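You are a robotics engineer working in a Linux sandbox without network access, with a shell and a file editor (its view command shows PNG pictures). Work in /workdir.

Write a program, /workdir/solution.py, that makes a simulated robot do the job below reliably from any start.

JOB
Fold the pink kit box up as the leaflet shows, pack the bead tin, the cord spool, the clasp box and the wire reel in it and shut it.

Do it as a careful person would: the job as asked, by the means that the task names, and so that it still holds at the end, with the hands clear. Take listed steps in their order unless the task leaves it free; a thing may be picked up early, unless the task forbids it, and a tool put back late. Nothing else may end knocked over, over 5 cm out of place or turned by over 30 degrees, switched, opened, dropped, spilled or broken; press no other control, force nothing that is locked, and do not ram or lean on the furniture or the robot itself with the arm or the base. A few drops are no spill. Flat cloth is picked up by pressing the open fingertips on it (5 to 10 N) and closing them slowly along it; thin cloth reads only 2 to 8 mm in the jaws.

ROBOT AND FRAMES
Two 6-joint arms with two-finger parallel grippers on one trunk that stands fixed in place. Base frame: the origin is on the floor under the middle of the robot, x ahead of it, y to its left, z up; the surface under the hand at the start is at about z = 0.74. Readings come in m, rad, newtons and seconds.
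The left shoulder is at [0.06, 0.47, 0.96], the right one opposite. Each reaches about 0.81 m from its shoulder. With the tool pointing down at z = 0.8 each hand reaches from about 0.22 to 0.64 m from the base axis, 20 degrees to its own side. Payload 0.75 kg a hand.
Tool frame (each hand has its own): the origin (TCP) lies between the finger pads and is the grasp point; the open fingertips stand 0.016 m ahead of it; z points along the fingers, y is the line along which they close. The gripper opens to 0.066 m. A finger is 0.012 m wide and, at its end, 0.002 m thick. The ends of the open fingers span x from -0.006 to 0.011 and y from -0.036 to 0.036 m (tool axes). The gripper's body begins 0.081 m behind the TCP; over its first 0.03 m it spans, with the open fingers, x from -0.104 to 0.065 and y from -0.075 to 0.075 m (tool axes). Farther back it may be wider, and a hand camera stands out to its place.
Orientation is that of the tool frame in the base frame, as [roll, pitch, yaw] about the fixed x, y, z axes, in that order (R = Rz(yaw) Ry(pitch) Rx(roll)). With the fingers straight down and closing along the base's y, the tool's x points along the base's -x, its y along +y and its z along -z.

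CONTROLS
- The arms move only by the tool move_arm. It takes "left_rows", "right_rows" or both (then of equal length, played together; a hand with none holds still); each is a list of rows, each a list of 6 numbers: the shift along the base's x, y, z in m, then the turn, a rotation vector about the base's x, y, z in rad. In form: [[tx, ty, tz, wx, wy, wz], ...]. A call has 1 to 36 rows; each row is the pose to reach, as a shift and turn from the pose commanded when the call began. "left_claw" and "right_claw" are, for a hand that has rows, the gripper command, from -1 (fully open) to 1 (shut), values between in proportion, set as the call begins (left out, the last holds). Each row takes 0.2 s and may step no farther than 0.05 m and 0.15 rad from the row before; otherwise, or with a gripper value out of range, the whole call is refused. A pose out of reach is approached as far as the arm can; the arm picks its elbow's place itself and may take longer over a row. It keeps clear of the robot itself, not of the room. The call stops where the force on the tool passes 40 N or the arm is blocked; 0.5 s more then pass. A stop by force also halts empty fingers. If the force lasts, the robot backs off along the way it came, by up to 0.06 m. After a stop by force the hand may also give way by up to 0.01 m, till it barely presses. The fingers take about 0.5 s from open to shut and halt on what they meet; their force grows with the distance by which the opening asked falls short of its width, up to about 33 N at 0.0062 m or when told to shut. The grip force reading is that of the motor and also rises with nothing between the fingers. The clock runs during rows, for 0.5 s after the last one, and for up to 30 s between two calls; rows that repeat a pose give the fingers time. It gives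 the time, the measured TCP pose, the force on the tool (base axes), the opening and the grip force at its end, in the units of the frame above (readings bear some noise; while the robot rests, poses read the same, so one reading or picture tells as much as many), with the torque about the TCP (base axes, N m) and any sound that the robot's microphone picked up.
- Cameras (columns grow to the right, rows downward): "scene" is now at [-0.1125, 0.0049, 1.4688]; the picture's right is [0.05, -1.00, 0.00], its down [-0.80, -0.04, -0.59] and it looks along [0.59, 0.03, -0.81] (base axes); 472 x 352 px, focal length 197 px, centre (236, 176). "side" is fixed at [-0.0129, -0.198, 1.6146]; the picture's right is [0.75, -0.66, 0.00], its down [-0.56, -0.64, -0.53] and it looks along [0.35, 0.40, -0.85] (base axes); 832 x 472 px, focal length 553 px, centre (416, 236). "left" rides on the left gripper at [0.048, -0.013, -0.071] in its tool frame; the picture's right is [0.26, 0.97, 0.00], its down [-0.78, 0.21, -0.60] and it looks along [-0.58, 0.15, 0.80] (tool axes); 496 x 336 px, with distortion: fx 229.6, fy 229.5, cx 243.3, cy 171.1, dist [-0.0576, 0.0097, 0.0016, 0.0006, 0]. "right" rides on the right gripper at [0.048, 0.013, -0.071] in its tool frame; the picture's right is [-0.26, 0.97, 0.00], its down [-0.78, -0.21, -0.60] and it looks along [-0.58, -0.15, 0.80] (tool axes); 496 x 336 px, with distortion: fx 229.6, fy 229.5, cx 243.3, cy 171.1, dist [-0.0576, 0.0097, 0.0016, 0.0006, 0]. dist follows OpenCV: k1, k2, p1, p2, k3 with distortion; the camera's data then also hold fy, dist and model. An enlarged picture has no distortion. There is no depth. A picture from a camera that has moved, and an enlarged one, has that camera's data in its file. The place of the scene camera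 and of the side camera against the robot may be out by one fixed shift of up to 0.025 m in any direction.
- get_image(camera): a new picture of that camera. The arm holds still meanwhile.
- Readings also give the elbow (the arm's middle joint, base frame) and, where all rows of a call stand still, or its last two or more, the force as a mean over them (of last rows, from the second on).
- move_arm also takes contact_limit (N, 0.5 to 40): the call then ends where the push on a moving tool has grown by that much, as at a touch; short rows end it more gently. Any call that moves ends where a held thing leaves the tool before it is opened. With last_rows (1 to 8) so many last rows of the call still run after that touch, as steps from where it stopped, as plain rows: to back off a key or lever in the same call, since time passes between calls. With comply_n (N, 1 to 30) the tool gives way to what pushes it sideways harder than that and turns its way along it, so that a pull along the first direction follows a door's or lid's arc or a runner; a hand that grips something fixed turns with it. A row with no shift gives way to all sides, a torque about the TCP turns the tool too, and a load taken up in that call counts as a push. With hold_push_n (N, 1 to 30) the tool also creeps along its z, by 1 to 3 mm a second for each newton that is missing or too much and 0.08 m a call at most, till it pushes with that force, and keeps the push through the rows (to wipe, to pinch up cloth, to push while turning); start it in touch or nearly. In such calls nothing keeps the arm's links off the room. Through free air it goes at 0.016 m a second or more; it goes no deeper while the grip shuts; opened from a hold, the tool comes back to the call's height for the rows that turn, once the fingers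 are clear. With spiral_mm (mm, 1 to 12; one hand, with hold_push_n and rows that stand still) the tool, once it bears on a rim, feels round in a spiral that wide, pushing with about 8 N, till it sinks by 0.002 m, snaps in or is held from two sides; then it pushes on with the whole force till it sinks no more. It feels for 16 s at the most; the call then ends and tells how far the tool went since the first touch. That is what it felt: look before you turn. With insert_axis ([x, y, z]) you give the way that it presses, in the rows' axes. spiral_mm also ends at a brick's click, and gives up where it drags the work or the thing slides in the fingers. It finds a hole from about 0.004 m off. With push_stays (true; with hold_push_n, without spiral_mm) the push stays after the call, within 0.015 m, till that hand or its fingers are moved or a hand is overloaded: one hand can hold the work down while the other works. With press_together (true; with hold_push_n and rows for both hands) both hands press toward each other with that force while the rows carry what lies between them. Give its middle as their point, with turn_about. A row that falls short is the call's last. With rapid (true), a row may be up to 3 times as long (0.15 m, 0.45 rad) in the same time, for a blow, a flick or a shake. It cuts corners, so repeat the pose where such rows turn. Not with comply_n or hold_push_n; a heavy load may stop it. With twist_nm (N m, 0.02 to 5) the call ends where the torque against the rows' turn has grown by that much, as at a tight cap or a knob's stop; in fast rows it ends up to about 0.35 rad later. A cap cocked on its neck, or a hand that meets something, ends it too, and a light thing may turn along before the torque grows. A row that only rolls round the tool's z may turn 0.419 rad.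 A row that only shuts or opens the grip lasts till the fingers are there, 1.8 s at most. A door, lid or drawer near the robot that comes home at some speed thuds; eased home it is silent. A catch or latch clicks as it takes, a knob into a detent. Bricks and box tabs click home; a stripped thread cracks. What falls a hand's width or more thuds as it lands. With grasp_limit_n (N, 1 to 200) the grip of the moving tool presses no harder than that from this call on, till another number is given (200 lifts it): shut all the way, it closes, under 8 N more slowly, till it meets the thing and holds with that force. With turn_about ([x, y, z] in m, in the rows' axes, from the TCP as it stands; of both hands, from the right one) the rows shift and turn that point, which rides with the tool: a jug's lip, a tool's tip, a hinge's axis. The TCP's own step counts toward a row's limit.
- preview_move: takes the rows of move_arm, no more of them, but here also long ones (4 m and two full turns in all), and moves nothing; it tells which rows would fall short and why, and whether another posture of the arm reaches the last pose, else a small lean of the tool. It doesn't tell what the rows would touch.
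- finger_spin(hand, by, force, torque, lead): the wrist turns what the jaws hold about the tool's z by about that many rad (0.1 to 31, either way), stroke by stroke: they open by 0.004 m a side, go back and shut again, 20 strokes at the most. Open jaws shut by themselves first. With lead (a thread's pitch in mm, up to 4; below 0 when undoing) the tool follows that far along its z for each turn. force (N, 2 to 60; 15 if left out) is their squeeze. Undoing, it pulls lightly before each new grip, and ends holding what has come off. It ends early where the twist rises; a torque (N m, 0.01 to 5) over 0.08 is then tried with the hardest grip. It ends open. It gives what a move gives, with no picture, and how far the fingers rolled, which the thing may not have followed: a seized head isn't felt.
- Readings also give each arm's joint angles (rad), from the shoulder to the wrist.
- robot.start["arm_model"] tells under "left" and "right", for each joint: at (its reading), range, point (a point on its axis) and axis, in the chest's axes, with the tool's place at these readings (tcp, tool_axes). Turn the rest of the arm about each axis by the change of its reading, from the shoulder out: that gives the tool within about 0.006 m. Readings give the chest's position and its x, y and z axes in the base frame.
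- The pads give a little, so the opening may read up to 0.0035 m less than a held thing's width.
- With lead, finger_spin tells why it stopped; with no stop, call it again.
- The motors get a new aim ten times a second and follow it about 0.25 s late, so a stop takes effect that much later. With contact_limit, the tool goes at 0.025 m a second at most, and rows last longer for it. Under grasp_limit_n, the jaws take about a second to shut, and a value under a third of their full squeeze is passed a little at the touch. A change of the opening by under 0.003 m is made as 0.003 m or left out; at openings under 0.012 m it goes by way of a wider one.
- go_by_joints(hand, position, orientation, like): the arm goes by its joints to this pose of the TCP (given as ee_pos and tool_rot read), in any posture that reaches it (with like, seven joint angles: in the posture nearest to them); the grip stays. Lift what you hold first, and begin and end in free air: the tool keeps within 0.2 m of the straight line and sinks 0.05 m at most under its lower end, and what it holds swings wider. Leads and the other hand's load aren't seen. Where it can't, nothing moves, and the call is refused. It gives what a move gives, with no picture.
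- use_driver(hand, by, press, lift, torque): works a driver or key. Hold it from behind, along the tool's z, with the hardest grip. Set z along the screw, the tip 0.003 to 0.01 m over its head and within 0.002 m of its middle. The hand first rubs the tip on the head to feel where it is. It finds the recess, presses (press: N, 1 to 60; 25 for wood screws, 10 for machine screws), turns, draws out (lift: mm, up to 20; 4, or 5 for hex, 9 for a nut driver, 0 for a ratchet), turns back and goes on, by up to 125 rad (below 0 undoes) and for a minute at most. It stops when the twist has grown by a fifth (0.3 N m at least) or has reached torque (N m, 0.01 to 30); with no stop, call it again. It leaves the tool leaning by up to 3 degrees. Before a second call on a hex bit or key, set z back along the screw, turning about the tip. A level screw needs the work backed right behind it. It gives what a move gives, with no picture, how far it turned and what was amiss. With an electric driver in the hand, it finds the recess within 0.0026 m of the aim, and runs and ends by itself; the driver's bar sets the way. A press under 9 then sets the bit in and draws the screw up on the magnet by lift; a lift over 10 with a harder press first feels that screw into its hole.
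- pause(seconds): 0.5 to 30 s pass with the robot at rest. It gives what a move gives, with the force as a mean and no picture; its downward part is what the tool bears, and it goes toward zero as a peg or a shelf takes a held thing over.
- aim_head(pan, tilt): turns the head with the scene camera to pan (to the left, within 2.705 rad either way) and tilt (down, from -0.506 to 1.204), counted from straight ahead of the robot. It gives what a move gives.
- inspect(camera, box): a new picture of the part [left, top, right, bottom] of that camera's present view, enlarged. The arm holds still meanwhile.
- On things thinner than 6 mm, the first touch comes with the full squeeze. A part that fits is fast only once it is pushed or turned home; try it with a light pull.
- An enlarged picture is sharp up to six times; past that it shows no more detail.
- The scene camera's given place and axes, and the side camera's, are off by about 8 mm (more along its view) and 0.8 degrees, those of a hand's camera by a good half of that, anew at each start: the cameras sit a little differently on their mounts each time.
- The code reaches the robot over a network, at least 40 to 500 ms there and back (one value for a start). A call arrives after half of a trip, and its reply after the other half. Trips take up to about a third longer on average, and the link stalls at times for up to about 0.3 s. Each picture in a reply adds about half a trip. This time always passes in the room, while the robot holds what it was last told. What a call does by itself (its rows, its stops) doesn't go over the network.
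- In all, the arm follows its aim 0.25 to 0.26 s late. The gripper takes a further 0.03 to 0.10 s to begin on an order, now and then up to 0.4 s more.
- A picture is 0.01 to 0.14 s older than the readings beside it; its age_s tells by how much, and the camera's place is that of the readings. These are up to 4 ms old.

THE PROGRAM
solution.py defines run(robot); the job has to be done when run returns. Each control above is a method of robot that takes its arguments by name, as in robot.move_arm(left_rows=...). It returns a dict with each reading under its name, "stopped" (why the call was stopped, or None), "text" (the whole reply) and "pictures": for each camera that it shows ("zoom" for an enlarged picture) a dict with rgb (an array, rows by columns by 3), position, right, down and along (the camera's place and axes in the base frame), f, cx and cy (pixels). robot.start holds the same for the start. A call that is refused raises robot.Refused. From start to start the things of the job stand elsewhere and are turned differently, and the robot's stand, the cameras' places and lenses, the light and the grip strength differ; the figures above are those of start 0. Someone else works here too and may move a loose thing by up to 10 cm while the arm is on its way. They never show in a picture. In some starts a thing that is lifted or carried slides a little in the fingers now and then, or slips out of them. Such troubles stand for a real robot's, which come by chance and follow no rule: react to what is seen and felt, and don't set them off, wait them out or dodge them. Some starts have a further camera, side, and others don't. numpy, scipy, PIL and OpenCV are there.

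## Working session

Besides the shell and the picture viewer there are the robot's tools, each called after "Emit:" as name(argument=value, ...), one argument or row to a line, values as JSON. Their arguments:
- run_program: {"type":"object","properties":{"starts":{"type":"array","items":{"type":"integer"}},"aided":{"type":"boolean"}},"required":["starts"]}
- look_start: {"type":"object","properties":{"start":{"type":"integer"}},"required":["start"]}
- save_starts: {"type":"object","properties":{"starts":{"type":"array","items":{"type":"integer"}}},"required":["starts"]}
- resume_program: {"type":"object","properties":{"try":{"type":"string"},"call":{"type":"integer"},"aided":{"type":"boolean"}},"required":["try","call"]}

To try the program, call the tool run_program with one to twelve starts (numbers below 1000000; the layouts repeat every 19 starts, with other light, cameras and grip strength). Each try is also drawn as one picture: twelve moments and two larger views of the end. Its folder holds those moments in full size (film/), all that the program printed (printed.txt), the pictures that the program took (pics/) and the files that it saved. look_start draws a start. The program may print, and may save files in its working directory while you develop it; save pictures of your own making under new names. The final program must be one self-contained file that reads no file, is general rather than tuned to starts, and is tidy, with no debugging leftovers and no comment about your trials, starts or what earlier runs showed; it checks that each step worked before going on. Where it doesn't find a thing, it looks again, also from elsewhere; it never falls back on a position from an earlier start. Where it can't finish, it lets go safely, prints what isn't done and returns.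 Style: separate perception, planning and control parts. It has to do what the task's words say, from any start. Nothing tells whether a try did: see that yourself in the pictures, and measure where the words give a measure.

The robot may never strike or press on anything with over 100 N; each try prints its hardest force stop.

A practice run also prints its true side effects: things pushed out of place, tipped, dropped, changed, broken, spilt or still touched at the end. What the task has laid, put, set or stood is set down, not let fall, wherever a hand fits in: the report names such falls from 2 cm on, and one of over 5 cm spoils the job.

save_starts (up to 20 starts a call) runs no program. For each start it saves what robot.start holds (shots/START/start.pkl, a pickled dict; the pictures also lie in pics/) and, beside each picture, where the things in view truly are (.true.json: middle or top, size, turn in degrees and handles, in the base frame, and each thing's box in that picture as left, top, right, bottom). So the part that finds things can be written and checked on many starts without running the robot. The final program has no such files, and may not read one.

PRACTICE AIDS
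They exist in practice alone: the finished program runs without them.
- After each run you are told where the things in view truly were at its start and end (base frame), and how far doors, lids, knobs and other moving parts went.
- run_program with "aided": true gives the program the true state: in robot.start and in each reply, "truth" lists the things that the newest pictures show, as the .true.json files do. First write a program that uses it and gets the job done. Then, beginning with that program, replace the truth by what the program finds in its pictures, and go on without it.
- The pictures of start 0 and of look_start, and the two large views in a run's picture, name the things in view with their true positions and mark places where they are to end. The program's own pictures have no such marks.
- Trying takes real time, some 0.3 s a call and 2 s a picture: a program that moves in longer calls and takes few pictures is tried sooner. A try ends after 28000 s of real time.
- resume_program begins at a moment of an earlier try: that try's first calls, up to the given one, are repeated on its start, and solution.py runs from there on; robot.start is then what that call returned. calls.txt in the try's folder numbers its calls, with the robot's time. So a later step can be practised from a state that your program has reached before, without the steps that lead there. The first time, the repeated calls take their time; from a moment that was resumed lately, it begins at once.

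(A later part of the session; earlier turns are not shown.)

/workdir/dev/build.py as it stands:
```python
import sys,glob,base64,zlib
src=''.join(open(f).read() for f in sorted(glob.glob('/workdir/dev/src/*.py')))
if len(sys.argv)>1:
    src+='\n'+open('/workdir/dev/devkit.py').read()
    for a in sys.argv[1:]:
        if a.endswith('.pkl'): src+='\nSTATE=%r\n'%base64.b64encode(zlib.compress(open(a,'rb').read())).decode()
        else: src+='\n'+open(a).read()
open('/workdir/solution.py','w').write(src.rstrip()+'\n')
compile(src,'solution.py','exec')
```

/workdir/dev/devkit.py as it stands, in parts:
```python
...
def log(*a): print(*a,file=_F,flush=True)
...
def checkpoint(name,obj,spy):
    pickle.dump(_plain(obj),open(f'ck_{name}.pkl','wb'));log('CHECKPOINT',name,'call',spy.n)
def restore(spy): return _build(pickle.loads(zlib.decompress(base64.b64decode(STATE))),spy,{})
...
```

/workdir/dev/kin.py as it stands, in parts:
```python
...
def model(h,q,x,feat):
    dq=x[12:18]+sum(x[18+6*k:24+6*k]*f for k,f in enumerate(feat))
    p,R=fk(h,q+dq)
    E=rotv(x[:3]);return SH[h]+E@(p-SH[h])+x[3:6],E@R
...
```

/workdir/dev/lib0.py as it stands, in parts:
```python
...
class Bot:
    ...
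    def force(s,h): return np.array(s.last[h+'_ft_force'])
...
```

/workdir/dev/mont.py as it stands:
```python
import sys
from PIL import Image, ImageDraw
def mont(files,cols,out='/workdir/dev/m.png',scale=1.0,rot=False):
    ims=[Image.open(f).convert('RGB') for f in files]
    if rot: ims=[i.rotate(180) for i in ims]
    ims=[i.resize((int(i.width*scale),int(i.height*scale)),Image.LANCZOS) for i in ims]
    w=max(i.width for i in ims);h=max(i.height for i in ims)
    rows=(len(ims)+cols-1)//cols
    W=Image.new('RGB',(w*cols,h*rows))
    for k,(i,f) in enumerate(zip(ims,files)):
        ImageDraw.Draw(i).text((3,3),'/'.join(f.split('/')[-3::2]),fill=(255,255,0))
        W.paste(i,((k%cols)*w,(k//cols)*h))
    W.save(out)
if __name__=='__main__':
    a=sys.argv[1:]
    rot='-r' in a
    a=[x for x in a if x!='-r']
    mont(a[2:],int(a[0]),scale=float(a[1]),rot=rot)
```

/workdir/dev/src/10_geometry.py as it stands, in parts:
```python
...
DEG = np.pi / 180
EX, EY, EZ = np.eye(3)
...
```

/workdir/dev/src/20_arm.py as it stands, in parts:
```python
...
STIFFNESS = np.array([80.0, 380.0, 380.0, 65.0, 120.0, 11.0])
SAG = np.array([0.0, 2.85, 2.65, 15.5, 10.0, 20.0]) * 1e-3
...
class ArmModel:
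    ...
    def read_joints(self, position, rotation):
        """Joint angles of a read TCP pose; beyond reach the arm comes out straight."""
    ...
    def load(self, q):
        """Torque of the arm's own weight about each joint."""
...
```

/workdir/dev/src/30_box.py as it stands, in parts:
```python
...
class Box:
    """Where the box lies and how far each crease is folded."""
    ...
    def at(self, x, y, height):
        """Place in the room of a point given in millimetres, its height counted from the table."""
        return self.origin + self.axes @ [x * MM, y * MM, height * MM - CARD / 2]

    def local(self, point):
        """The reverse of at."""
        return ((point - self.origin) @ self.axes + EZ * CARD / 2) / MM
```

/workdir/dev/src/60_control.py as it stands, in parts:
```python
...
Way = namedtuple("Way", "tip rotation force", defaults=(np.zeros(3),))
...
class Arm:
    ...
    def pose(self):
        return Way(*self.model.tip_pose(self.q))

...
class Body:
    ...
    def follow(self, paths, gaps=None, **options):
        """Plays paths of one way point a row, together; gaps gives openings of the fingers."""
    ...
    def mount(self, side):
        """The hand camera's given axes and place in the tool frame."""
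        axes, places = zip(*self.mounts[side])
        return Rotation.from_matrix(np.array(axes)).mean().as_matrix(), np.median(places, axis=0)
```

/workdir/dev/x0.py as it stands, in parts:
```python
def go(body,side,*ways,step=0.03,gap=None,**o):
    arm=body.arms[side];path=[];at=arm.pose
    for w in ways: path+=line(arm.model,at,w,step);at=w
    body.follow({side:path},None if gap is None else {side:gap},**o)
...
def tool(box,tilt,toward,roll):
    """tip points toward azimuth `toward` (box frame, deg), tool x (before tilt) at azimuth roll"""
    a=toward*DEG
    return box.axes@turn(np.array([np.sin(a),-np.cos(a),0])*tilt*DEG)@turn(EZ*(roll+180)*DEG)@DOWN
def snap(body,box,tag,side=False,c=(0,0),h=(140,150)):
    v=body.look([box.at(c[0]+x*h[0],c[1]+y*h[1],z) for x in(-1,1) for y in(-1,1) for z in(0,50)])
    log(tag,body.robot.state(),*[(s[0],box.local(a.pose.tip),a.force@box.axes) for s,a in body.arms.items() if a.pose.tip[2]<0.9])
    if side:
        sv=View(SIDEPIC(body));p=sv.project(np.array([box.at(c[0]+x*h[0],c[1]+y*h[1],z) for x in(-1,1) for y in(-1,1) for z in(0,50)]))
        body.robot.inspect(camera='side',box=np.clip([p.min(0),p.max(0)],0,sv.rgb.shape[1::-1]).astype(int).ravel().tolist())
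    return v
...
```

View /workdir/dev/m.png

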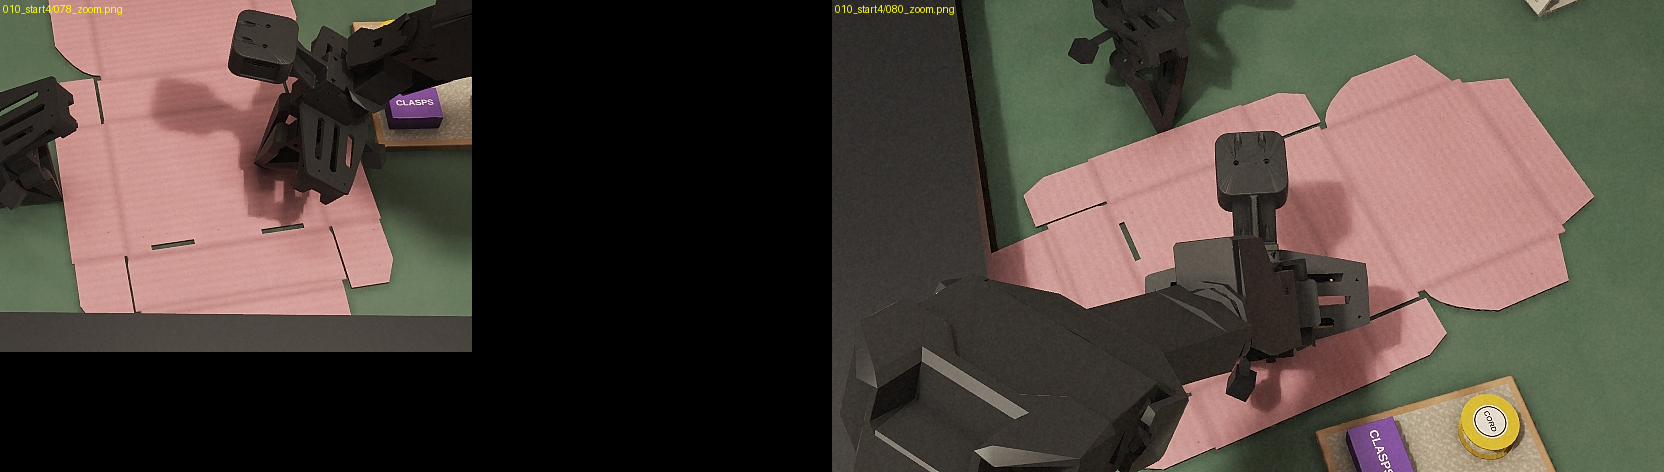

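View /workdir/start0/pics/000_side.png

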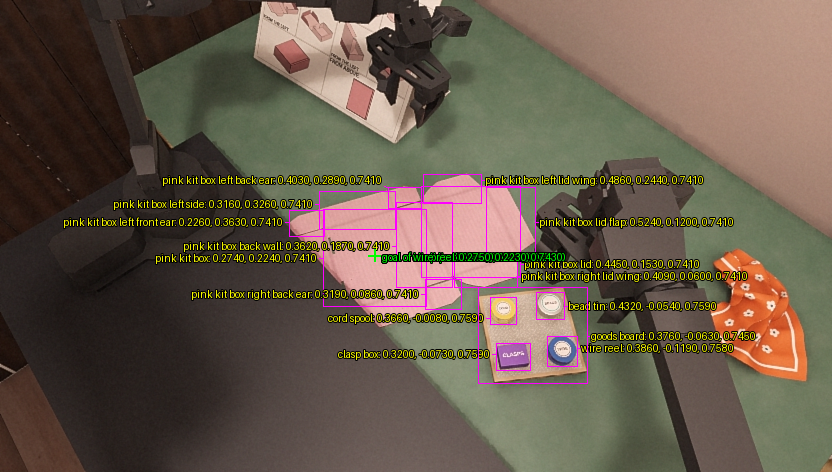

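```bash
cd /workdir; cat > dev/x.py <<'E'
def main(robot):
    body,box=restore(robot)
    box=Box(box.x+0.0005,box.y+0.003,box.yaw)
    R=tool(box,30,-90,180)
    L=body.arms['left']
    log(box.local(L.pose.tip))
    def arc(a,r,f,R=R):
        a*=DEG
        return Way(box.at(0,86.5+r*np.cos(a),2.2+r*np.sin(a)),R,-f*box.axes@np.array([0,np.cos(a),np.sin(a)]))
    body.follow({'left':[arc(0,48.5,2),arc(0,48.5,4)]});snap(body,box,'push')
    body.follow({'left':[arc(a,48.5,4) for a in(3,6,10,15,20)]});snap(body,box,'20')
    body.follow({'left':[arc(a,48.5,4) for a in(25,30,35,40)]});snap(body,box,'40',True)
    checkpoint('a40',(body,box),robot)
    body.follow({'left':[arc(40,48.5,0),arc(40,56,0),arc(40,62,0)]});snap(body,box,'rel')
    robot.pause(seconds=5);snap(body,box,'rel')
E
python3 dev/build.py dev/x0.py dev/x.py runs/010_start4/ck_touch.pkl
```

```text
(no output)
```

Emit:
resume_program(
  try="010_start4",
  call=59,
  aided=true,
)

```text
start 4: the program ran to its end; ended at 170 s after 12 calls; force stops 0; side effects: kit box is still touched; picture: runs/011_start4/film.png
truly, at the start (base frame, m): pink kit box middle [0.353, -0.049, 0.741], turned -80.0 degrees; bead tin middle [0.499, -0.306, 0.759], turned -88.0 degrees; pink kit box inside top [0.354, -0.048, 0.743], turned -80.0 degrees; cord spool middle [0.495, -0.226, 0.759], turned -88.0 degrees; clasp box middle [0.415, -0.229, 0.759], turned -88.0 degrees; wire reel middle [0.419, -0.309, 0.758], turned -88.0 degrees; goods board middle [0.457, -0.268, 0.745], turned -88.0 degrees; pink kit box left front ear middle [0.237, 0.043, 0.741], turned to -0.0 degrees (shut 90.0, open 0.0); pink kit box left side middle [0.333, 0.06, 0.741], turned to 0.0 degrees (shut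 90.0, open 0.0); pink kit box front wall middle [0.259, -0.065, 0.741], turned to -0.0 degrees (shut 90.0, open 0.0); pink kit box wall top middle [0.232, -0.07, 0.741], turned to -0.0 degrees (shut 90.0, open 0.0); pink kit box inner wall middle [0.206, -0.075, 0.741], turned to -0.0 degrees (shut 90.0, open 0.0); pink kit box left back ear middle [0.426, 0.076, 0.741], turned to 0.0 degrees (shut 90.0, open 0.0); pink kit box back wall middle [0.446, -0.032, 0.741], turned to -0.0 degrees (shut 90.0, open 0.0); pink kit box right front ear middle [0.276, -0.174, 0.741], turned to -0.0 degrees (shut 90.0, open 0.0); pink kit box right side middle [0.372, -0.157, 0.741], turned to 0.0 degrees (shut 90.0, open 0.0)
truly, at the end (base frame, m): pink kit box middle [0.354, -0.046, 0.741], turned -80.0 degrees; bead tin middle [0.499, -0.306, 0.759], turned -88.0 degrees; pink kit box inside top [0.356, -0.046, 0.743], turned -80.0 degrees; cord spool middle [0.495, -0.226, 0.759], turned -88.0 degrees; clasp box middle [0.415, -0.229, 0.759], turned -88.0 degrees; wire reel middle [0.419, -0.309, 0.758], turned -88.0 degrees; pink kit box left side middle [0.335, 0.063, 0.742], turned to 0.2 degrees (shut 90.0, open 0.0); pink kit box right side middle [0.373, -0.154, 0.742], turned to 0.0 degrees (shut 90.0, open 0.0); pink kit box front wall middle [0.26, -0.063, 0.742], turned to 0.0 degrees (shut 90.0, open 0.0); pink kit box back wall middle [0.448, -0.029, 0.741], turned to 0.0 degrees (shut 90.0, open 0.0); pink kit box left back ear middle [0.428, 0.079, 0.742], turned to 0.0 degrees (shut 90.0, open 0.0); pink kit box right front ear middle [0.277, -0.171, 0.742], turned to 0.0 degrees (shut 90.0, open 0.0); pink kit box left front ear middle [0.239, 0.045,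 0.742], turned to 0.0 degrees (shut 90.0, open 0.0); pink kit box right back ear middle [0.467, -0.138, 0.742], turned to 0.0 degrees (shut 90.0, open 0.0); pink kit box wall top middle [0.234, -0.067, 0.742], turned to -0.0 degrees (shut 90.0, open 0.0); pink kit box inner wall middle [0.208, -0.072, 0.742], turned to -0.0 degrees (shut 90.0, open 0.0)
truly, parts that move: pink kit box left front ear turns from 90 (shut) to 0 (open) degrees: -0 at the start, -0 to -0 on the way, 0 at the end; pink kit box left side turns from 90 (shut) to 0 (open) degrees: 0 at the start, 0 to 0.2 on the way, 0.2 at the end; pink kit box front wall turns from 90 (shut) to 0 (open) degrees: -0 at the start, -0 to -0 on the way, 0 at the end; pink kit box wall top turns from 90 (shut) to 0 (open) degrees: -0 at the start, -0 to -0 on the way, -0 at the end; pink kit box inner wall turns from 90 (shut) to 0 (open) degrees: -0 at the start, -0 to -0 on the way, -0 at the end; pink kit box left back ear turns from 90 (shut) to 0 (open) degrees: 0 at the start, 0 to 0 on the way, 0 at the end; pink kit box back wall turns from 90 (shut) to 0 (open) degrees: -0 at the start, -0 to -0 on the way, 0 at the end; pink kit box right front ear turns from 90 (shut) to 0 (open) degrees: -0 at the start, -0 to -0 on the way, 0 at the end
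```

```bash
cd /workdir; cat > dev/show.sh <<'E'
#!/bin/bash
# show.sh [cols scale pattern]: last run's log and a montage of its zooms
d=$(ls -dt /workdir/runs/*/ | head -1); [ -n "$RUN" ] && d=/workdir/runs/$RUN/
echo $d; cat $d/out.txt
python3 /workdir/dev/mont.py ${1:-3} ${2:-1.0} $(ls $d/pics/*_zoom.png | ${3:-cat})
E
chmod +x dev/show.sh; dev/show.sh 3 0.8
```

```text
/workdir/runs/011_start4/
[  0.5 135.1   1.8]
push [61 t154]  [0.354, -0.046, 0.741] 10.0 tilt 0 ('l', array([ -0. , 135.1,   1.9]), array([-0.2,  7.4,  1.5])) ('r', array([  1.5, -41.8,   7.2]), array([-3.6, -5.3, 14.6]))
20 [63 t156]  [0.354, -0.046, 0.741] 10.0 tilt 0 ('l', array([ -3.1, 128.6,  19.3]), array([-0.3,  0.7, -4.1])) ('r', array([  1.5, -41.7,   7.2]), array([-1.9, -4.2, 13.4]))
40 [65 t159]  [0.354, -0.046, 0.741] 10.0 tilt 0 ('l', array([ -3.8, 121.6,  33. ]), array([-0.3,  0.8, -4.2])) ('r', array([  1.5, -41.7,   7.2]), array([-2.3, -2.9, 12.5]))
CHECKPOINT a40 call 67
rel [69 t163]  [0.354, -0.046, 0.741] 10.0 tilt 0 ('l', array([ -0. , 135.1,  41.2]), array([ 1.9, -4.8, -3.5])) ('r', array([  1.5, -41.6,   7.2]), array([-2. , -4.5, 13. ]))
rel [71 t169]  [0.354, -0.046, 0.741] 10.0 tilt 0 ('l', array([ -0. , 135.1,  41.2]), array([ 1.9, -4.8, -3.5])) ('r', array([  1.5, -41.6,   7.2]), array([-2. , -4.5, 13. ]))
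```

View /workdir/dev/m.png

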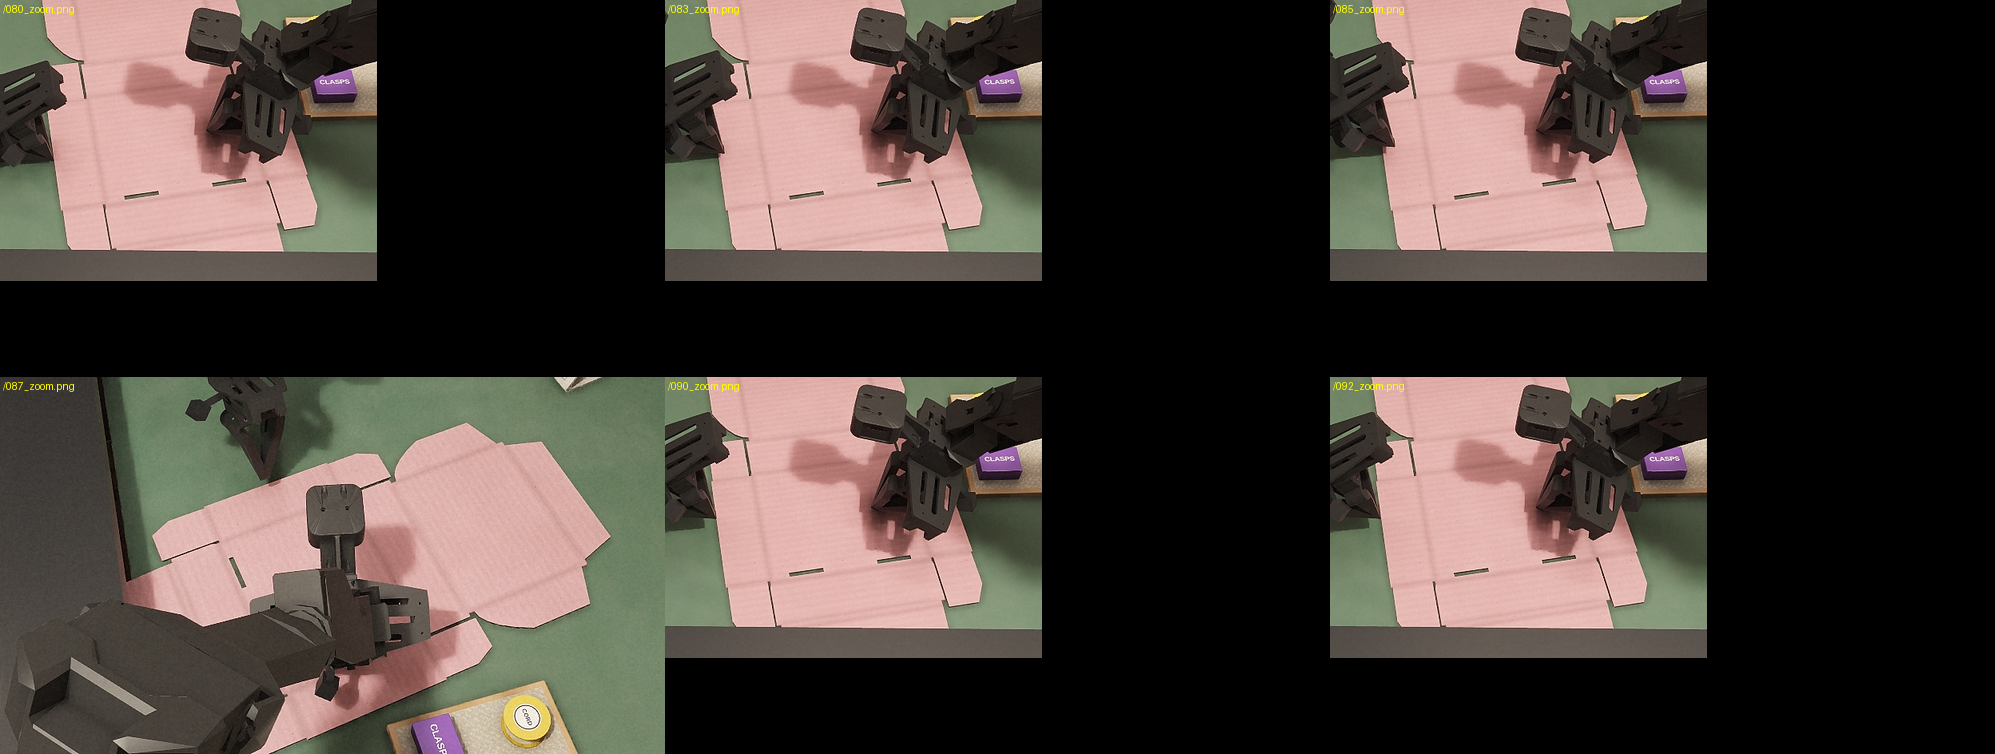

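```bash
cd /workdir; cat > dev/x.py <<'E'
def main(robot):
    body,box=restore(robot)
    box=Box(box.x+0.0005,box.y+0.003,box.yaw)
    L=body.arms['left']
    go(body,'left',Way(box.at(0,139,30),L.pose.rotation),gap=0.04)
    for tilt in(20,35,50):
        R=tool(box,tilt,-90,180)
        off=R@[0,0.020,0]
        def w(y,z,f=(0,0)): return Way(box.at(0,y,z)-off,R,box.axes@np.array([0,*f]))
        def arc(a,r,f):
            a*=DEG
            return w(86.5+r*np.cos(a),z0+r*np.sin(a),(-f*np.cos(a),-f*np.sin(a)))
        def where(): return box.local(L.pose.tip+off),L.force@box.axes,L.gap
        go(body,'left',w(137,20));go(body,'left',w(137,4),step=0.005)
        go(body,'left',w(137,0,(0,-2)),step=0.001);log(tilt,where())
        z0=where()[0][2]
        body.follow({'left':[w(136,z0,(-1,-2)),w(135,z0,(-3,-1)),w(133.6,z0,(-5,0))]});log(where())
        body.follow({'left':[arc(a,47,5) for a in(0.5,1,2,3,4,6)]});log(where());snap(body,box,'6',c=(0,130),h=(50,50))
        body.follow({'left':[arc(a,47,5) for a in(9,12,16,20)]});log(where());snap(body,box,'20',True,c=(0,130),h=(50,50))
        body.follow({'left':[arc(20,47,0),arc(20,56,0),arc(20,62,0)]});snap(body,box,'rel',c=(0,130),h=(50,50))
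        if robot.truth['left side']['now']>3: break
E
python3 dev/build.py dev/x0.py dev/x.py runs/010_start4/ck_touch.pkl
```

```text
(no output)
```

Emit:
resume_program(
  try="010_start4",
  call=59,
  aided=true,
)

```text
start 4: the program ran to its end; ended at 200 s after 35 calls; force stops 0; side effects: kit box is still touched; picture: runs/012_start4/film.png
truly, at the start (base frame, m): pink kit box middle [0.353, -0.049, 0.741], turned -80.0 degrees; bead tin middle [0.499, -0.306, 0.759], turned -88.0 degrees; pink kit box inside top [0.354, -0.048, 0.743], turned -80.0 degrees; cord spool middle [0.495, -0.226, 0.759], turned -88.0 degrees; clasp box middle [0.415, -0.229, 0.759], turned -88.0 degrees; wire reel middle [0.419, -0.309, 0.758], turned -88.0 degrees; goods board middle [0.457, -0.268, 0.745], turned -88.0 degrees; pink kit box left front ear middle [0.237, 0.043, 0.741], turned to -0.0 degrees (shut 90.0, open 0.0); pink kit box left side middle [0.333, 0.06, 0.741], turned to 0.0 degrees (shut 90.0, open 0.0); pink kit box front wall middle [0.259, -0.065, 0.741], turned to -0.0 degrees (shut 90.0, open 0.0); pink kit box wall top middle [0.232, -0.07, 0.741], turned to -0.0 degrees (shut 90.0, open 0.0); pink kit box inner wall middle [0.206, -0.075, 0.741], turned to -0.0 degrees (shut 90.0, open 0.0); pink kit box left back ear middle [0.426, 0.076, 0.741], turned to 0.0 degrees (shut 90.0, open 0.0); pink kit box back wall middle [0.446, -0.032, 0.741], turned to -0.0 degrees (shut 90.0, open 0.0); pink kit box right front ear middle [0.276, -0.174, 0.741], turned to -0.0 degrees (shut 90.0, open 0.0); pink kit box right side middle [0.372, -0.157, 0.741], turned to 0.0 degrees (shut 90.0, open 0.0)
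truly, at the end (base frame, m): pink kit box middle [0.355, -0.048, 0.741], turned -80.0 degrees; bead tin middle [0.499, -0.306, 0.759], turned -88.0 degrees; pink kit box inside top [0.356, -0.048, 0.743], turned -80.0 degrees; cord spool middle [0.495, -0.226, 0.759], turned -88.0 degrees; clasp box middle [0.415, -0.229, 0.759], turned -88.0 degrees; wire reel middle [0.419, -0.309, 0.758], turned -88.0 degrees; pink kit box left side middle [0.335, 0.06, 0.741], turned to -0.0 degrees (shut 90.0, open 0.0); pink kit box right side middle [0.375, -0.157, 0.742], turned to 0.0 degrees (shut 90.0, open 0.0); pink kit box front wall middle [0.261, -0.065, 0.742], turned to 0.0 degrees (shut 90.0, open 0.0); pink kit box back wall middle [0.449, -0.031, 0.742], turned to 0.0 degrees (shut 90.0, open 0.0); pink kit box left back ear middle [0.428, 0.077, 0.742], turned to 0.0 degrees (shut 90.0, open 0.0); pink kit box left front ear middle [0.239, 0.042, 0.742], turned to 0.0 degrees (shut 90.0, open 0.0); pink kit box right front ear middle [0.279, -0.174, 0.742], turned to 0.0 degrees (shut 90.0, open 0.0); pink kit box right back ear middle [0.468, -0.139, 0.742], turned to 0.0 degrees (shut 90.0, open 0.0); pink kit box wall top middle [0.235, -0.07, 0.742], turned to -0.0 degrees (shut 90.0, open 0.0); pink kit box inner wall middle [0.209, -0.075, 0.742], turned to -0.0 degrees (shut 90.0, open 0.0)
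truly, parts that move: pink kit box left front ear turns from 90 (shut) to 0 (open) degrees: -0 at the start, -0 to -0 on the way, 0 at the end; pink kit box left side turns from 90 (shut) to 0 (open) degrees: 0 at the start, 0 to 0.9 on the way, -0 at the end; pink kit box front wall turns from 90 (shut) to 0 (open) degrees: -0 at the start, -0 to -0 on the way, 0 at the end; pink kit box wall top turns from 90 (shut) to 0 (open) degrees: -0 at the start, -0 to -0 on the way, -0 at the end; pink kit box inner wall turns from 90 (shut) to 0 (open) degrees: -0 at the start, -0 to -0 on the way, -0 at the end; pink kit box left back ear turns from 90 (shut) to 0 (open) degrees: 0 at the start, 0 to 0 on the way, 0 at the end; pink kit box back wall turns from 90 (shut) to 0 (open) degrees: -0 at the start, -0 to -0 on the way, 0 at the end; pink kit box right front ear turns from 90 (shut) to 0 (open) degrees: -0 at the start, -0 to -0 on the way, 0 at the end
```

```bash
cd /workdir; dev/show.sh 4 0.6
```

```text
/workdir/runs/012_start4/
20 (array([  0.4, 134.8,   2.1]), array([-1.6,  1.8,  6.1]), 0.0399)
(array([ -2.8, 130.9,   2.7]), array([-2.4,  8.5,  2.3]), 0.0403)
(array([ -0.2, 129.8,   9.7]), array([ 0.9, -1.1, -4. ]), 0.04)
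6 [66 t163]  [0.355, -0.049, 0.741] 10.0 tilt 0 ('l', array([ -0.2, 111. ,  16.5]), array([ 0.9, -1.1, -4. ])) ('r', array([  1.9, -42.1,   7.2]), array([-2.8, -3.2, 13.2]))
(array([ -2.5, 127.8,  19.2]), array([ 0.1,  1.3, -4. ]), 0.04)
20 [68 t165]  [0.355, -0.049, 0.741] 10.0 tilt 0 ('l', array([ -2.5, 109. ,  26. ]), array([ 0.1,  1.3, -4. ])) ('r', array([  1.9, -42.1,   7.2]), array([-1.6, -3.9, 12.8]))
rel [72 t168]  [0.355, -0.049, 0.741] 10.0 tilt 0 ('l', array([ -1. , 127.3,  30. ]), array([ 2.7, -5.5, -2.6])) ('r', array([  1.9, -42. ,   7.2]), array([-2. , -4.2, 13.1]))
35 (array([  1.3, 136.3,   2.7]), array([-2.4,  5.5,  8.1]), 0.0399)
(array([ -2.8, 131.3,   3.5]), array([-0.5,  4.5,  2.9]), 0.0401)
(array([ -3. , 131. ,   8.5]), array([ 2. , -2.4, -3.7]), 0.04)
6 [78 t178]  [0.355, -0.048, 0.741] 10.0 tilt 0 ('l', array([ -3. , 114.6,  20. ]), array([ 2. , -2.4, -3.7])) ('r', array([  2. , -41.9,   7.3]), array([-0.9, -3.4, 13.3]))
(array([ -4.3, 126.9,  20.3]), array([-0. ,  0.5, -2.7]), 0.04)
20 [80 t181]  [0.355, -0.048, 0.741] 10.0 tilt 0 ('l', array([ -4.3, 110.5,  31.8]), array([-0. ,  0.5, -2.7])) ('r', array([  2.1, -41.9,   7.3]), array([-2. , -3.3, 11.9]))
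rel [83 t184]  [0.355, -0.048, 0.741] 10.0 tilt 0 ('l', array([  0.4, 129.4,  35.8]), array([ 2.7, -4.3, -3.5])) ('r', array([  2.1, -41.8,   7.3]), array([-1.5, -3.4, 12.7]))
50 (array([  0.4, 136.5,   2.6]), array([-3.8,  7.7, 11.1]), 0.0396)
(array([ -1.6, 131.5,   4.5]), array([-0.8,  7.4,  3. ]), 0.0401)
(array([ -1. , 130.6,   8. ]), array([ 2.8, -2.2, -5.1]), 0.04)
6 [89 t193]  [0.355, -0.048, 0.741] 10.0 tilt 0 ('l', array([ -1. , 117.8,  23.3]), array([ 2.8, -2.2, -5.1])) ('r', array([  2.1, -41.7,   7.3]), array([-1.6, -3.4, 12.9]))
(array([ -6. , 128.5,  18. ]), array([ 1.5, -0.8, -4.1]), 0.04)
20 [91 t196]  [0.355, -0.048, 0.741] 10.0 tilt 0 ('l', array([ -6. , 115.7,  33.3]), array([ 1.5, -0.8, -4.1])) ('r', array([  2.1, -41.7,   7.3]), array([-1.8, -3.5, 11.9]))
rel [94 t199]  [0.355, -0.048, 0.741] 10.0 tilt 0 ('l', array([  0.5, 133. ,  38.5]), array([ 1.7, -2.6, -3.3])) ('r', array([  2.1, -41.6,   7.3]), array([-0.1, -2.2, 12. ]))
```

View /workdir/dev/m.png

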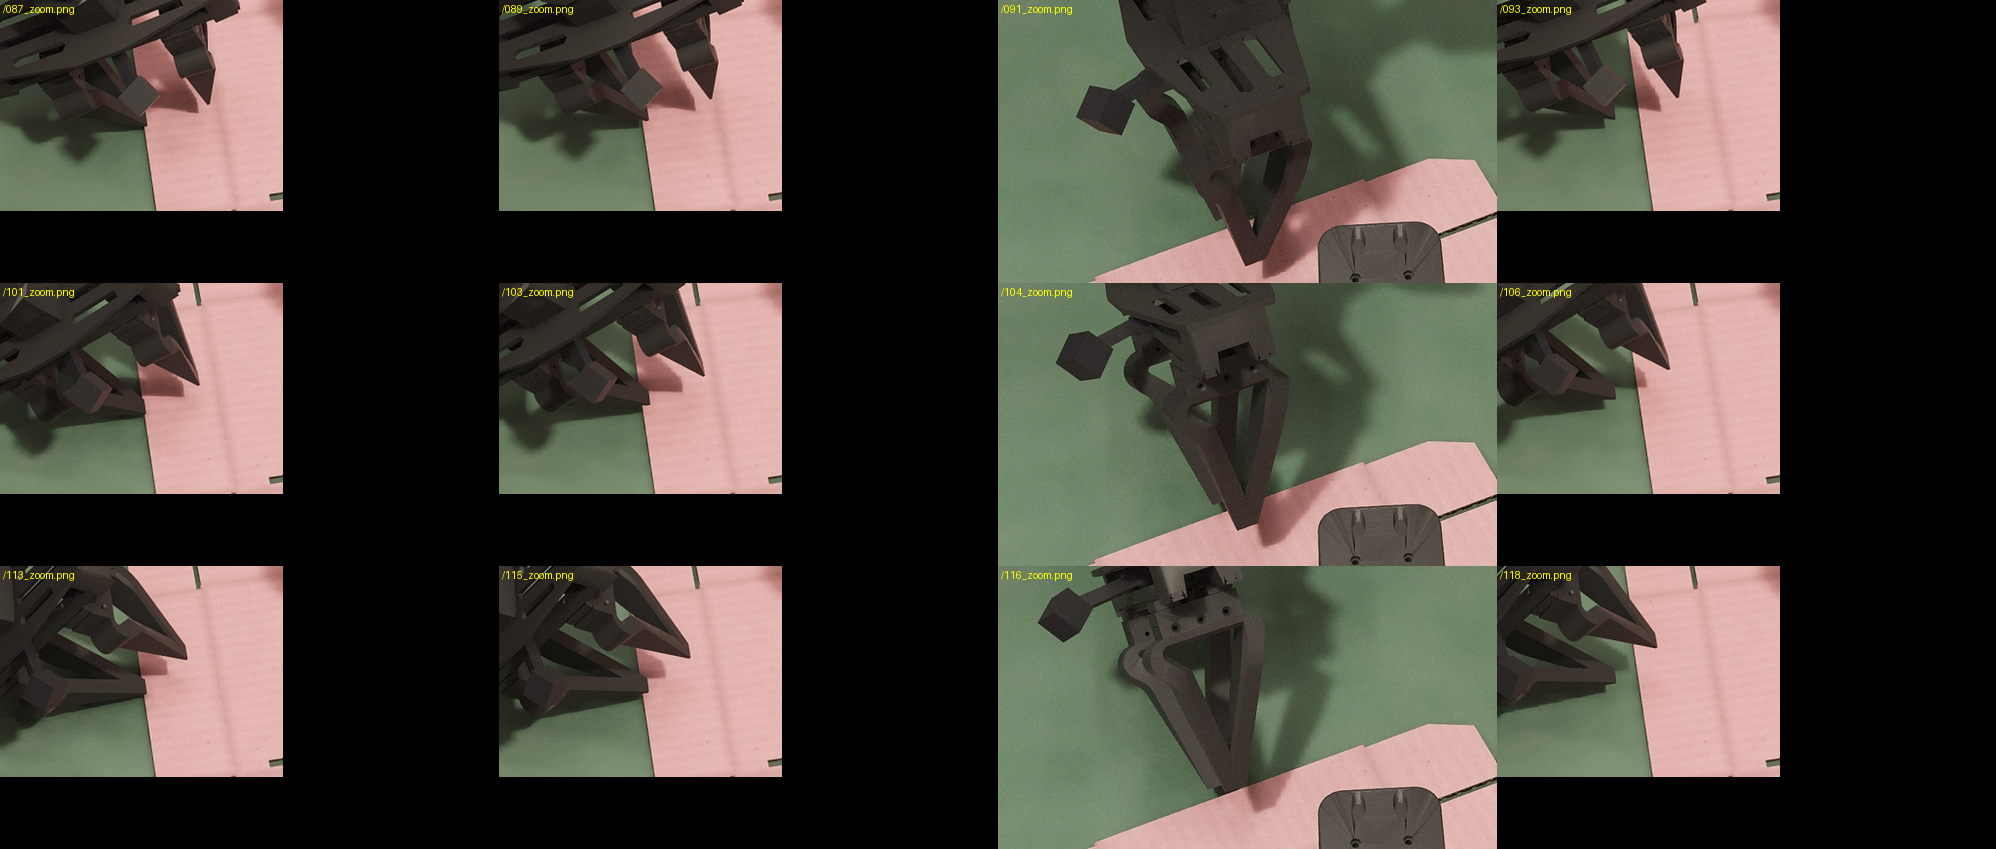

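```bash
cd /workdir; cat >> dev/x0.py <<'E'
def micro(body,side,p,r=0.02):
    """hand camera zoom round tool point p"""
    m=body.mount(side);s=(np.asarray(p)-m[1])@m[0];u=s[:2]/s[2]*229.6+[243.3,171.1];h=r/s[2]*229.6
    body.robot.inspect(camera=side,box=np.clip([u-[h*1.47,h],u+[h*1.47,h]],0,[496,336]).astype(int).ravel().tolist())
def resid(arm):
    qc=arm.model.read_joints(*arm.commanded);load=arm.model.load(arm.q)
    return (qc+SAG*load-arm.q)*STIFFNESS
E
cat > dev/x.py <<'E'
def main(robot):
    body,box=restore(robot)
    box=Box(box.x+0.0005,box.y+0.003,box.yaw)
    L=body.arms['left'];H=body.arms['right']
    go(body,'left',Way(box.at(0,139,30),L.pose.rotation),gap=0.04)
    body.follow({'right':[H.pose._replace(force=-f*EZ) for f in(15,20,25)]});log(box.local(H.pose.tip),H.force)
    tilt=40
    R=tool(box,tilt,-90,180)
    off=R@[0,0.020,0]
    def w(y,z,f=(0,0)): return Way(box.at(0,y,z)-off,R,box.axes@np.array([0,*f]))
    def where(): return box.local(L.pose.tip+off),L.force@box.axes,resid(L)
    go(body,'left',w(137,20));go(body,'left',w(137,4),step=0.005)
    go(body,'left',w(137,1,(0,-2)),step=0.001);log(tilt,*where())
    z0=where()[0][2]
    for f in[(-2,-4),(-5,-4),(-8,-4),(-8,-3),(-8,-2),(-8,-1),(-8,0),(-8,1),(-8,2),(-8,3),(-8,4),(-8,5),(-8,6),(-8,8),(-8,10)]:
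        body.follow({'left':[w(133.6,z0,f)]});micro(body,'left',[0.003,0.02,0.0165]);log(f,*where(),robot.truth.get('left side',{}).get('now'),robot.truth.get('left side',{}).get('centre'))
        if where()[0][2]>8 and robot.truth.get('left side',{}).get('now',0)<2: break
E
python3 dev/build.py dev/x0.py dev/x.py runs/010_start4/ck_touch.pkl
```

```text
(no output)
```

Emit:
resume_program(
  try="010_start4",
  call=59,
  aided=true,
)

```text
start 4: the program ran to its end; ended at 189 s after 35 calls; force stops 0; side effects: kit box is still touched; kit box left side is still touched; picture: runs/013_start4/film.png
truly, at the start (base frame, m): pink kit box middle [0.353, -0.049, 0.741], turned -80.0 degrees; bead tin middle [0.499, -0.306, 0.759], turned -88.0 degrees; pink kit box inside top [0.354, -0.048, 0.743], turned -80.0 degrees; cord spool middle [0.495, -0.226, 0.759], turned -88.0 degrees; clasp box middle [0.415, -0.229, 0.759], turned -88.0 degrees; wire reel middle [0.419, -0.309, 0.758], turned -88.0 degrees; goods board middle [0.457, -0.268, 0.745], turned -88.0 degrees; pink kit box left front ear middle [0.237, 0.043, 0.741], turned to -0.0 degrees (shut 90.0, open 0.0); pink kit box left side middle [0.333, 0.06, 0.741], turned to 0.0 degrees (shut 90.0, open 0.0); pink kit box front wall middle [0.259, -0.065, 0.741], turned to -0.0 degrees (shut 90.0, open 0.0); pink kit box wall top middle [0.232, -0.07, 0.741], turned to -0.0 degrees (shut 90.0, open 0.0); pink kit box inner wall middle [0.206, -0.075, 0.741], turned to -0.0 degrees (shut 90.0, open 0.0); pink kit box left back ear middle [0.426, 0.076, 0.741], turned to 0.0 degrees (shut 90.0, open 0.0); pink kit box back wall middle [0.446, -0.032, 0.741], turned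 to -0.0 degrees (shut 90.0, open 0.0); pink kit box right front ear middle [0.276, -0.174, 0.741], turned to -0.0 degrees (shut 90.0, open 0.0); pink kit box right side middle [0.372, -0.157, 0.741], turned to 0.0 degrees (shut 90.0, open 0.0)
truly, at the end (base frame, m): pink kit box middle [0.355, -0.048, 0.741], turned -80.0 degrees; bead tin middle [0.499, -0.306, 0.759], turned -88.0 degrees; pink kit box inside top [0.357, -0.048, 0.743], turned -80.0 degrees; cord spool middle [0.495, -0.226, 0.759], turned -88.0 degrees; clasp box middle [0.415, -0.229, 0.759], turned -88.0 degrees; wire reel middle [0.419, -0.309, 0.758], turned -88.0 degrees; pink kit box left side middle [0.336, 0.06, 0.742], turned to 0.8 degrees (shut 90.0, open 0.0); pink kit box right side middle [0.375, -0.157, 0.742], turned to 0.0 degrees (shut 90.0, open 0.0); pink kit box left back ear middle [0.429, 0.077, 0.742], turned to 0.0 degrees (shut 90.0, open 0.0); pink kit box left front ear middle [0.24, 0.043, 0.742], turned to -0.0 degrees (shut 90.0, open 0.0); pink kit box front wall middle [0.262, -0.065, 0.742], turned to 0.0 degrees (shut 90.0, open 0.0); pink kit box back wall middle [0.449, -0.031, 0.741], turned to 0.0 degrees (shut 90.0, open 0.0); pink kit box right front ear middle [0.279, -0.174, 0.742], turned to 0.0 degrees (shut 90.0, open 0.0); pink kit box right back ear middle [0.468, -0.139, 0.742], turned to 0.0 degrees (shut 90.0, open 0.0); pink kit box wall top middle [0.235, -0.07, 0.742], turned to -0.0 degrees (shut 90.0, open 0.0); pink kit box inner wall middle [0.209, -0.075, 0.742], turned to -0.0 degrees (shut 90.0, open 0.0)
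truly, parts that move: pink kit box left front ear turns from 90 (shut) to 0 (open) degrees: -0 at the start, -0 to -0 on the way, -0 at the end; pink kit box left side turns from 90 (shut) to 0 (open) degrees: 0 at the start, 0 to 1.2 on the way, 0.8 at the end; pink kit box front wall turns from 90 (shut) to 0 (open) degrees: -0 at the start, -0 to -0 on the way, 0 at the end; pink kit box wall top turns from 90 (shut) to 0 (open) degrees: -0 at the start, -0 to -0 on the way, -0 at the end; pink kit box inner wall turns from 90 (shut) to 0 (open) degrees: -0 at the start, -0 to -0 on the way, -0 at the end; pink kit box left back ear turns from 90 (shut) to 0 (open) degrees: 0 at the start, 0 to 0 on the way, 0 at the end; pink kit box back wall turns from 90 (shut) to 0 (open) degrees: -0 at the start, -0 to -0 on the way, 0 at the end; pink kit box right front ear turns from 90 (shut) to 0 (open) degrees: -0 at the start, -0 to -0 on the way, 0 at the end
```

```bash
cd /workdir; dev/show.sh 4 0.9
```

```text
/workdir/runs/013_start4/
[  2.1 -41.6   7.1] [-1.3 -4.1 20.1]
40 [  2.2 136.5   2.6] [-0.4  4.1  7.8] [-0.7  6.2  1.9 -0.7 -0.1  0.1]
(-2, -4) [  2.3 136.4   2.4] [-4.3 12.4 12. ] [-1.5  6.8 -4.8  0.7 -0.7 -0.2] 0.9 [0.335, 0.06, 0.742]
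(-5, -4) [  2.5 135.3   2.5] [-0.3  9.2  9.2] [-2.1  5.8 -4.4  0.2 -0.2 -0. ] 0.9 [0.335, 0.06, 0.742]
(-8, -4) [ -2.4 132.    2.6] [-0.3  5.8  4. ] [-1.6  5.1 -5.1  1.1  0.8 -0.1] 0.8 [0.335, 0.06, 0.742]
(-8, -3) [ -2.8 131.7   2.6] [-1.8  5.8  3.9] [-0.8  3.6 -4.8  0.5  0.5 -0.2] 0.8 [0.335, 0.06, 0.742]
(-8, -2) [ -2.6 131.8   2.6] [-1.   4.2  0.6] [-0.8  0.1 -3.6 -0.2  0.5  0. ] 0.8 [0.335, 0.06, 0.742]
(-8, -1) [ -2.7 131.5   2.8] [ 1.5  2.2 -1.6] [-0.8 -3.7 -0.8 -0.   0.3 -0. ] 0.9 [0.335, 0.06, 0.742]
(-8, 0) [ -2.7 131.8   2.9] [ 2.2 -0.8 -4.7] [-0.8 -6.2  0.1  0.8  0.3 -0.2] 1.0 [0.335, 0.06, 0.742]
(-8, 1) [ -2.7 131.9   4.6] [ 0.5  1.8 -4.6] [-0.9 -4.7 -1.4 -0.6  0.5  0.1] 1.2 [0.335, 0.06, 0.742]
(-8, 2) [ -2.1 131.5   4.2] [-0.4  5.4  2.7] [-0.9  3.  -2.5  0.3  0.5 -0.1] 1.0 [0.335, 0.06, 0.742]
(-8, 3) [ -2.5 131.9   3.7] [-1.7  5.9  2.4] [-0.8  2.3 -4.6  0.5  0.7 -0.2] 0.8 [0.335, 0.06, 0.742]
(-8, 4) [ -2.6 131.6   3.8] [-1.7  6.7  2.3] [-0.8  1.8 -6.9  0.2  0.7 -0.1] 0.8 [0.335, 0.06, 0.742]
(-8, 5) [ -2.6 131.6   3.8] [-2.5  8.   0.6] [-0.9  1.1 -7.  -0.2  0.7 -0.1] 0.8 [0.335, 0.06, 0.742]
(-8, 6) [ -2.6 131.5   3.8] [-1.2  7.5  0.2] [-0.9  0.7 -5.8 -0.9  0.9  0. ] 0.8 [0.335, 0.06, 0.742]
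(-8, 8) [ -1.8 131.2   4.1] [ 0.4  4.2 -0.3] [-1.  -0.4 -3.  -0.3  1.  -0. ] 0.8 [0.335, 0.06, 0.742]
(-8, 10) [ -2.4 131.5   4. ] [-0.2  5.  -0.9] [-1.  -1.4 -2.  -0.3  0.9 -0. ] 0.8 [0.336, 0.06, 0.742]
```

View /workdir/dev/m.png

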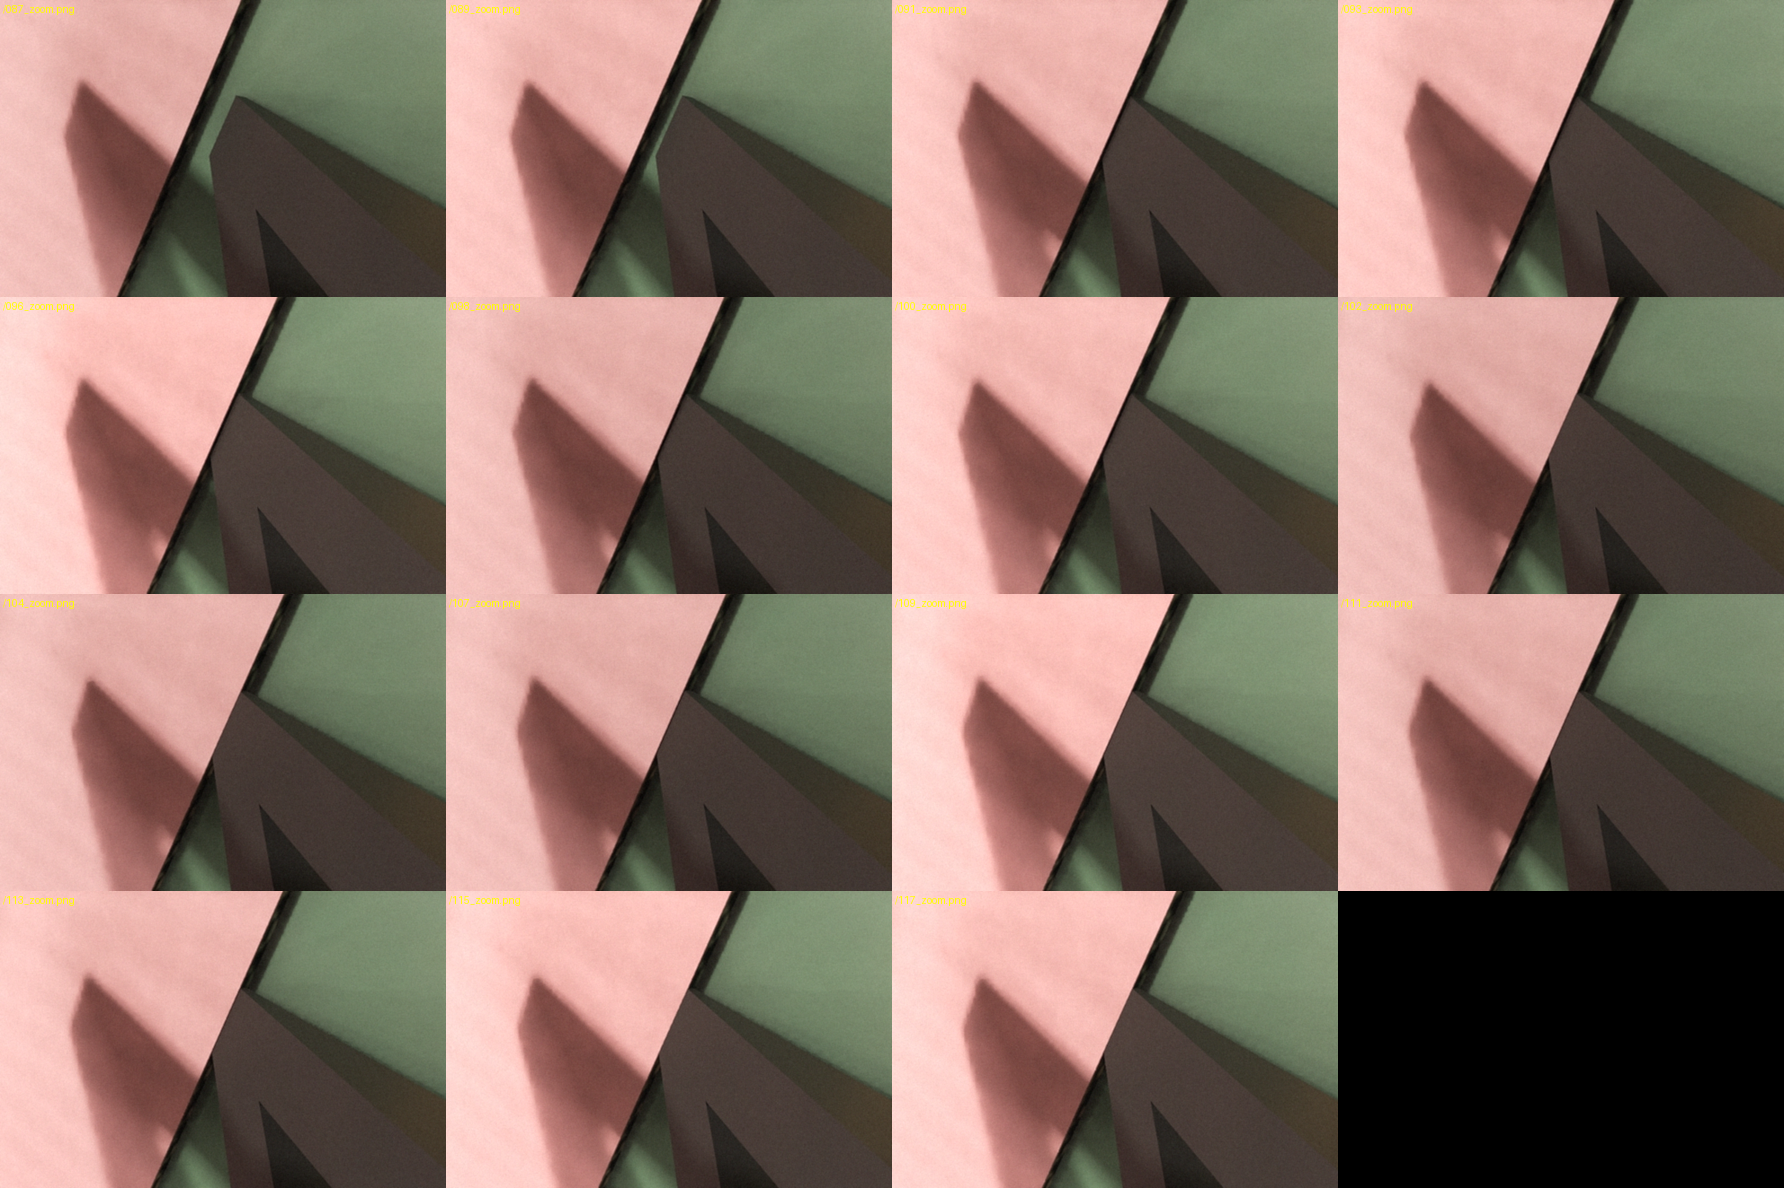

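```bash
cd /workdir; cat > dev/x.py <<'E'
def main(robot):
    body,box=restore(robot)
    box=Box(box.x+0.0005,box.y+0.003,box.yaw)
    L=body.arms['left'];H=body.arms['right']
    go(body,'left',Way(box.at(0,145,30),L.pose.rotation))
    body.follow({'right':[H.pose._replace(force=-f*EZ) for f in(15,20,25)]});log(box.local(H.pose.tip),H.force)
    tilt=40
    R=tool(box,tilt,-90,180)
    off=R@[0,0.020,0]
    def w(y,z,f=(0,0)): return Way(box.at(0,y,z)-off,R,box.axes@np.array([0,*f]))
    def where(): return box.local(L.pose.tip+off),L.force@box.axes,resid(L)
    def see(tag): micro(body,'left',[0.003,0.02,0.0165]);log(tag,*where(),robot.truth.get('left side',{}).get('now'),robot.truth.get('left side',{}).get('centre'));return robot.truth.get('left side',{}).get('now',0)
    def arc(a,r,f):
        a*=DEG
        return w(87.3+r*np.cos(a),z0+r*np.sin(a),(-f*np.cos(a),-f*np.sin(a)))
    go(body,'left',w(138,20),gap=0.04)
    checkpoint('ready',(body,box),robot)
    for F in(3,6,10):
        go(body,'left',w(137,20),w(137,4),step=0.005)
        go(body,'left',w(137,1.5,(0,-1)),step=0.001);see('land')
        z0=where()[0][2]
        body.follow({'left':[w(136,z0,(-1,-2)),w(135,z0,(-F/2,-1)),w(134.3,z0,(-F,-0.5))]});see('push')
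        body.follow({'left':[arc(a,47,F) for a in(0.5,1,2,3)]});see(3)
        body.follow({'left':[arc(a,47,F) for a in(4,6,8)]})
        if see(8)>4:
            body.follow({'left':[arc(a,47,F) for a in(10,14,18,22)]});see(22)
            body.follow({'left':[arc(22,47,0),arc(22,56,0)]});see('rel')
            checkpoint('up',(body,box),robot)
            break
E
python3 dev/build.py dev/x0.py dev/x.py runs/010_start4/ck_touch.pkl
```

```text
(no output)
```

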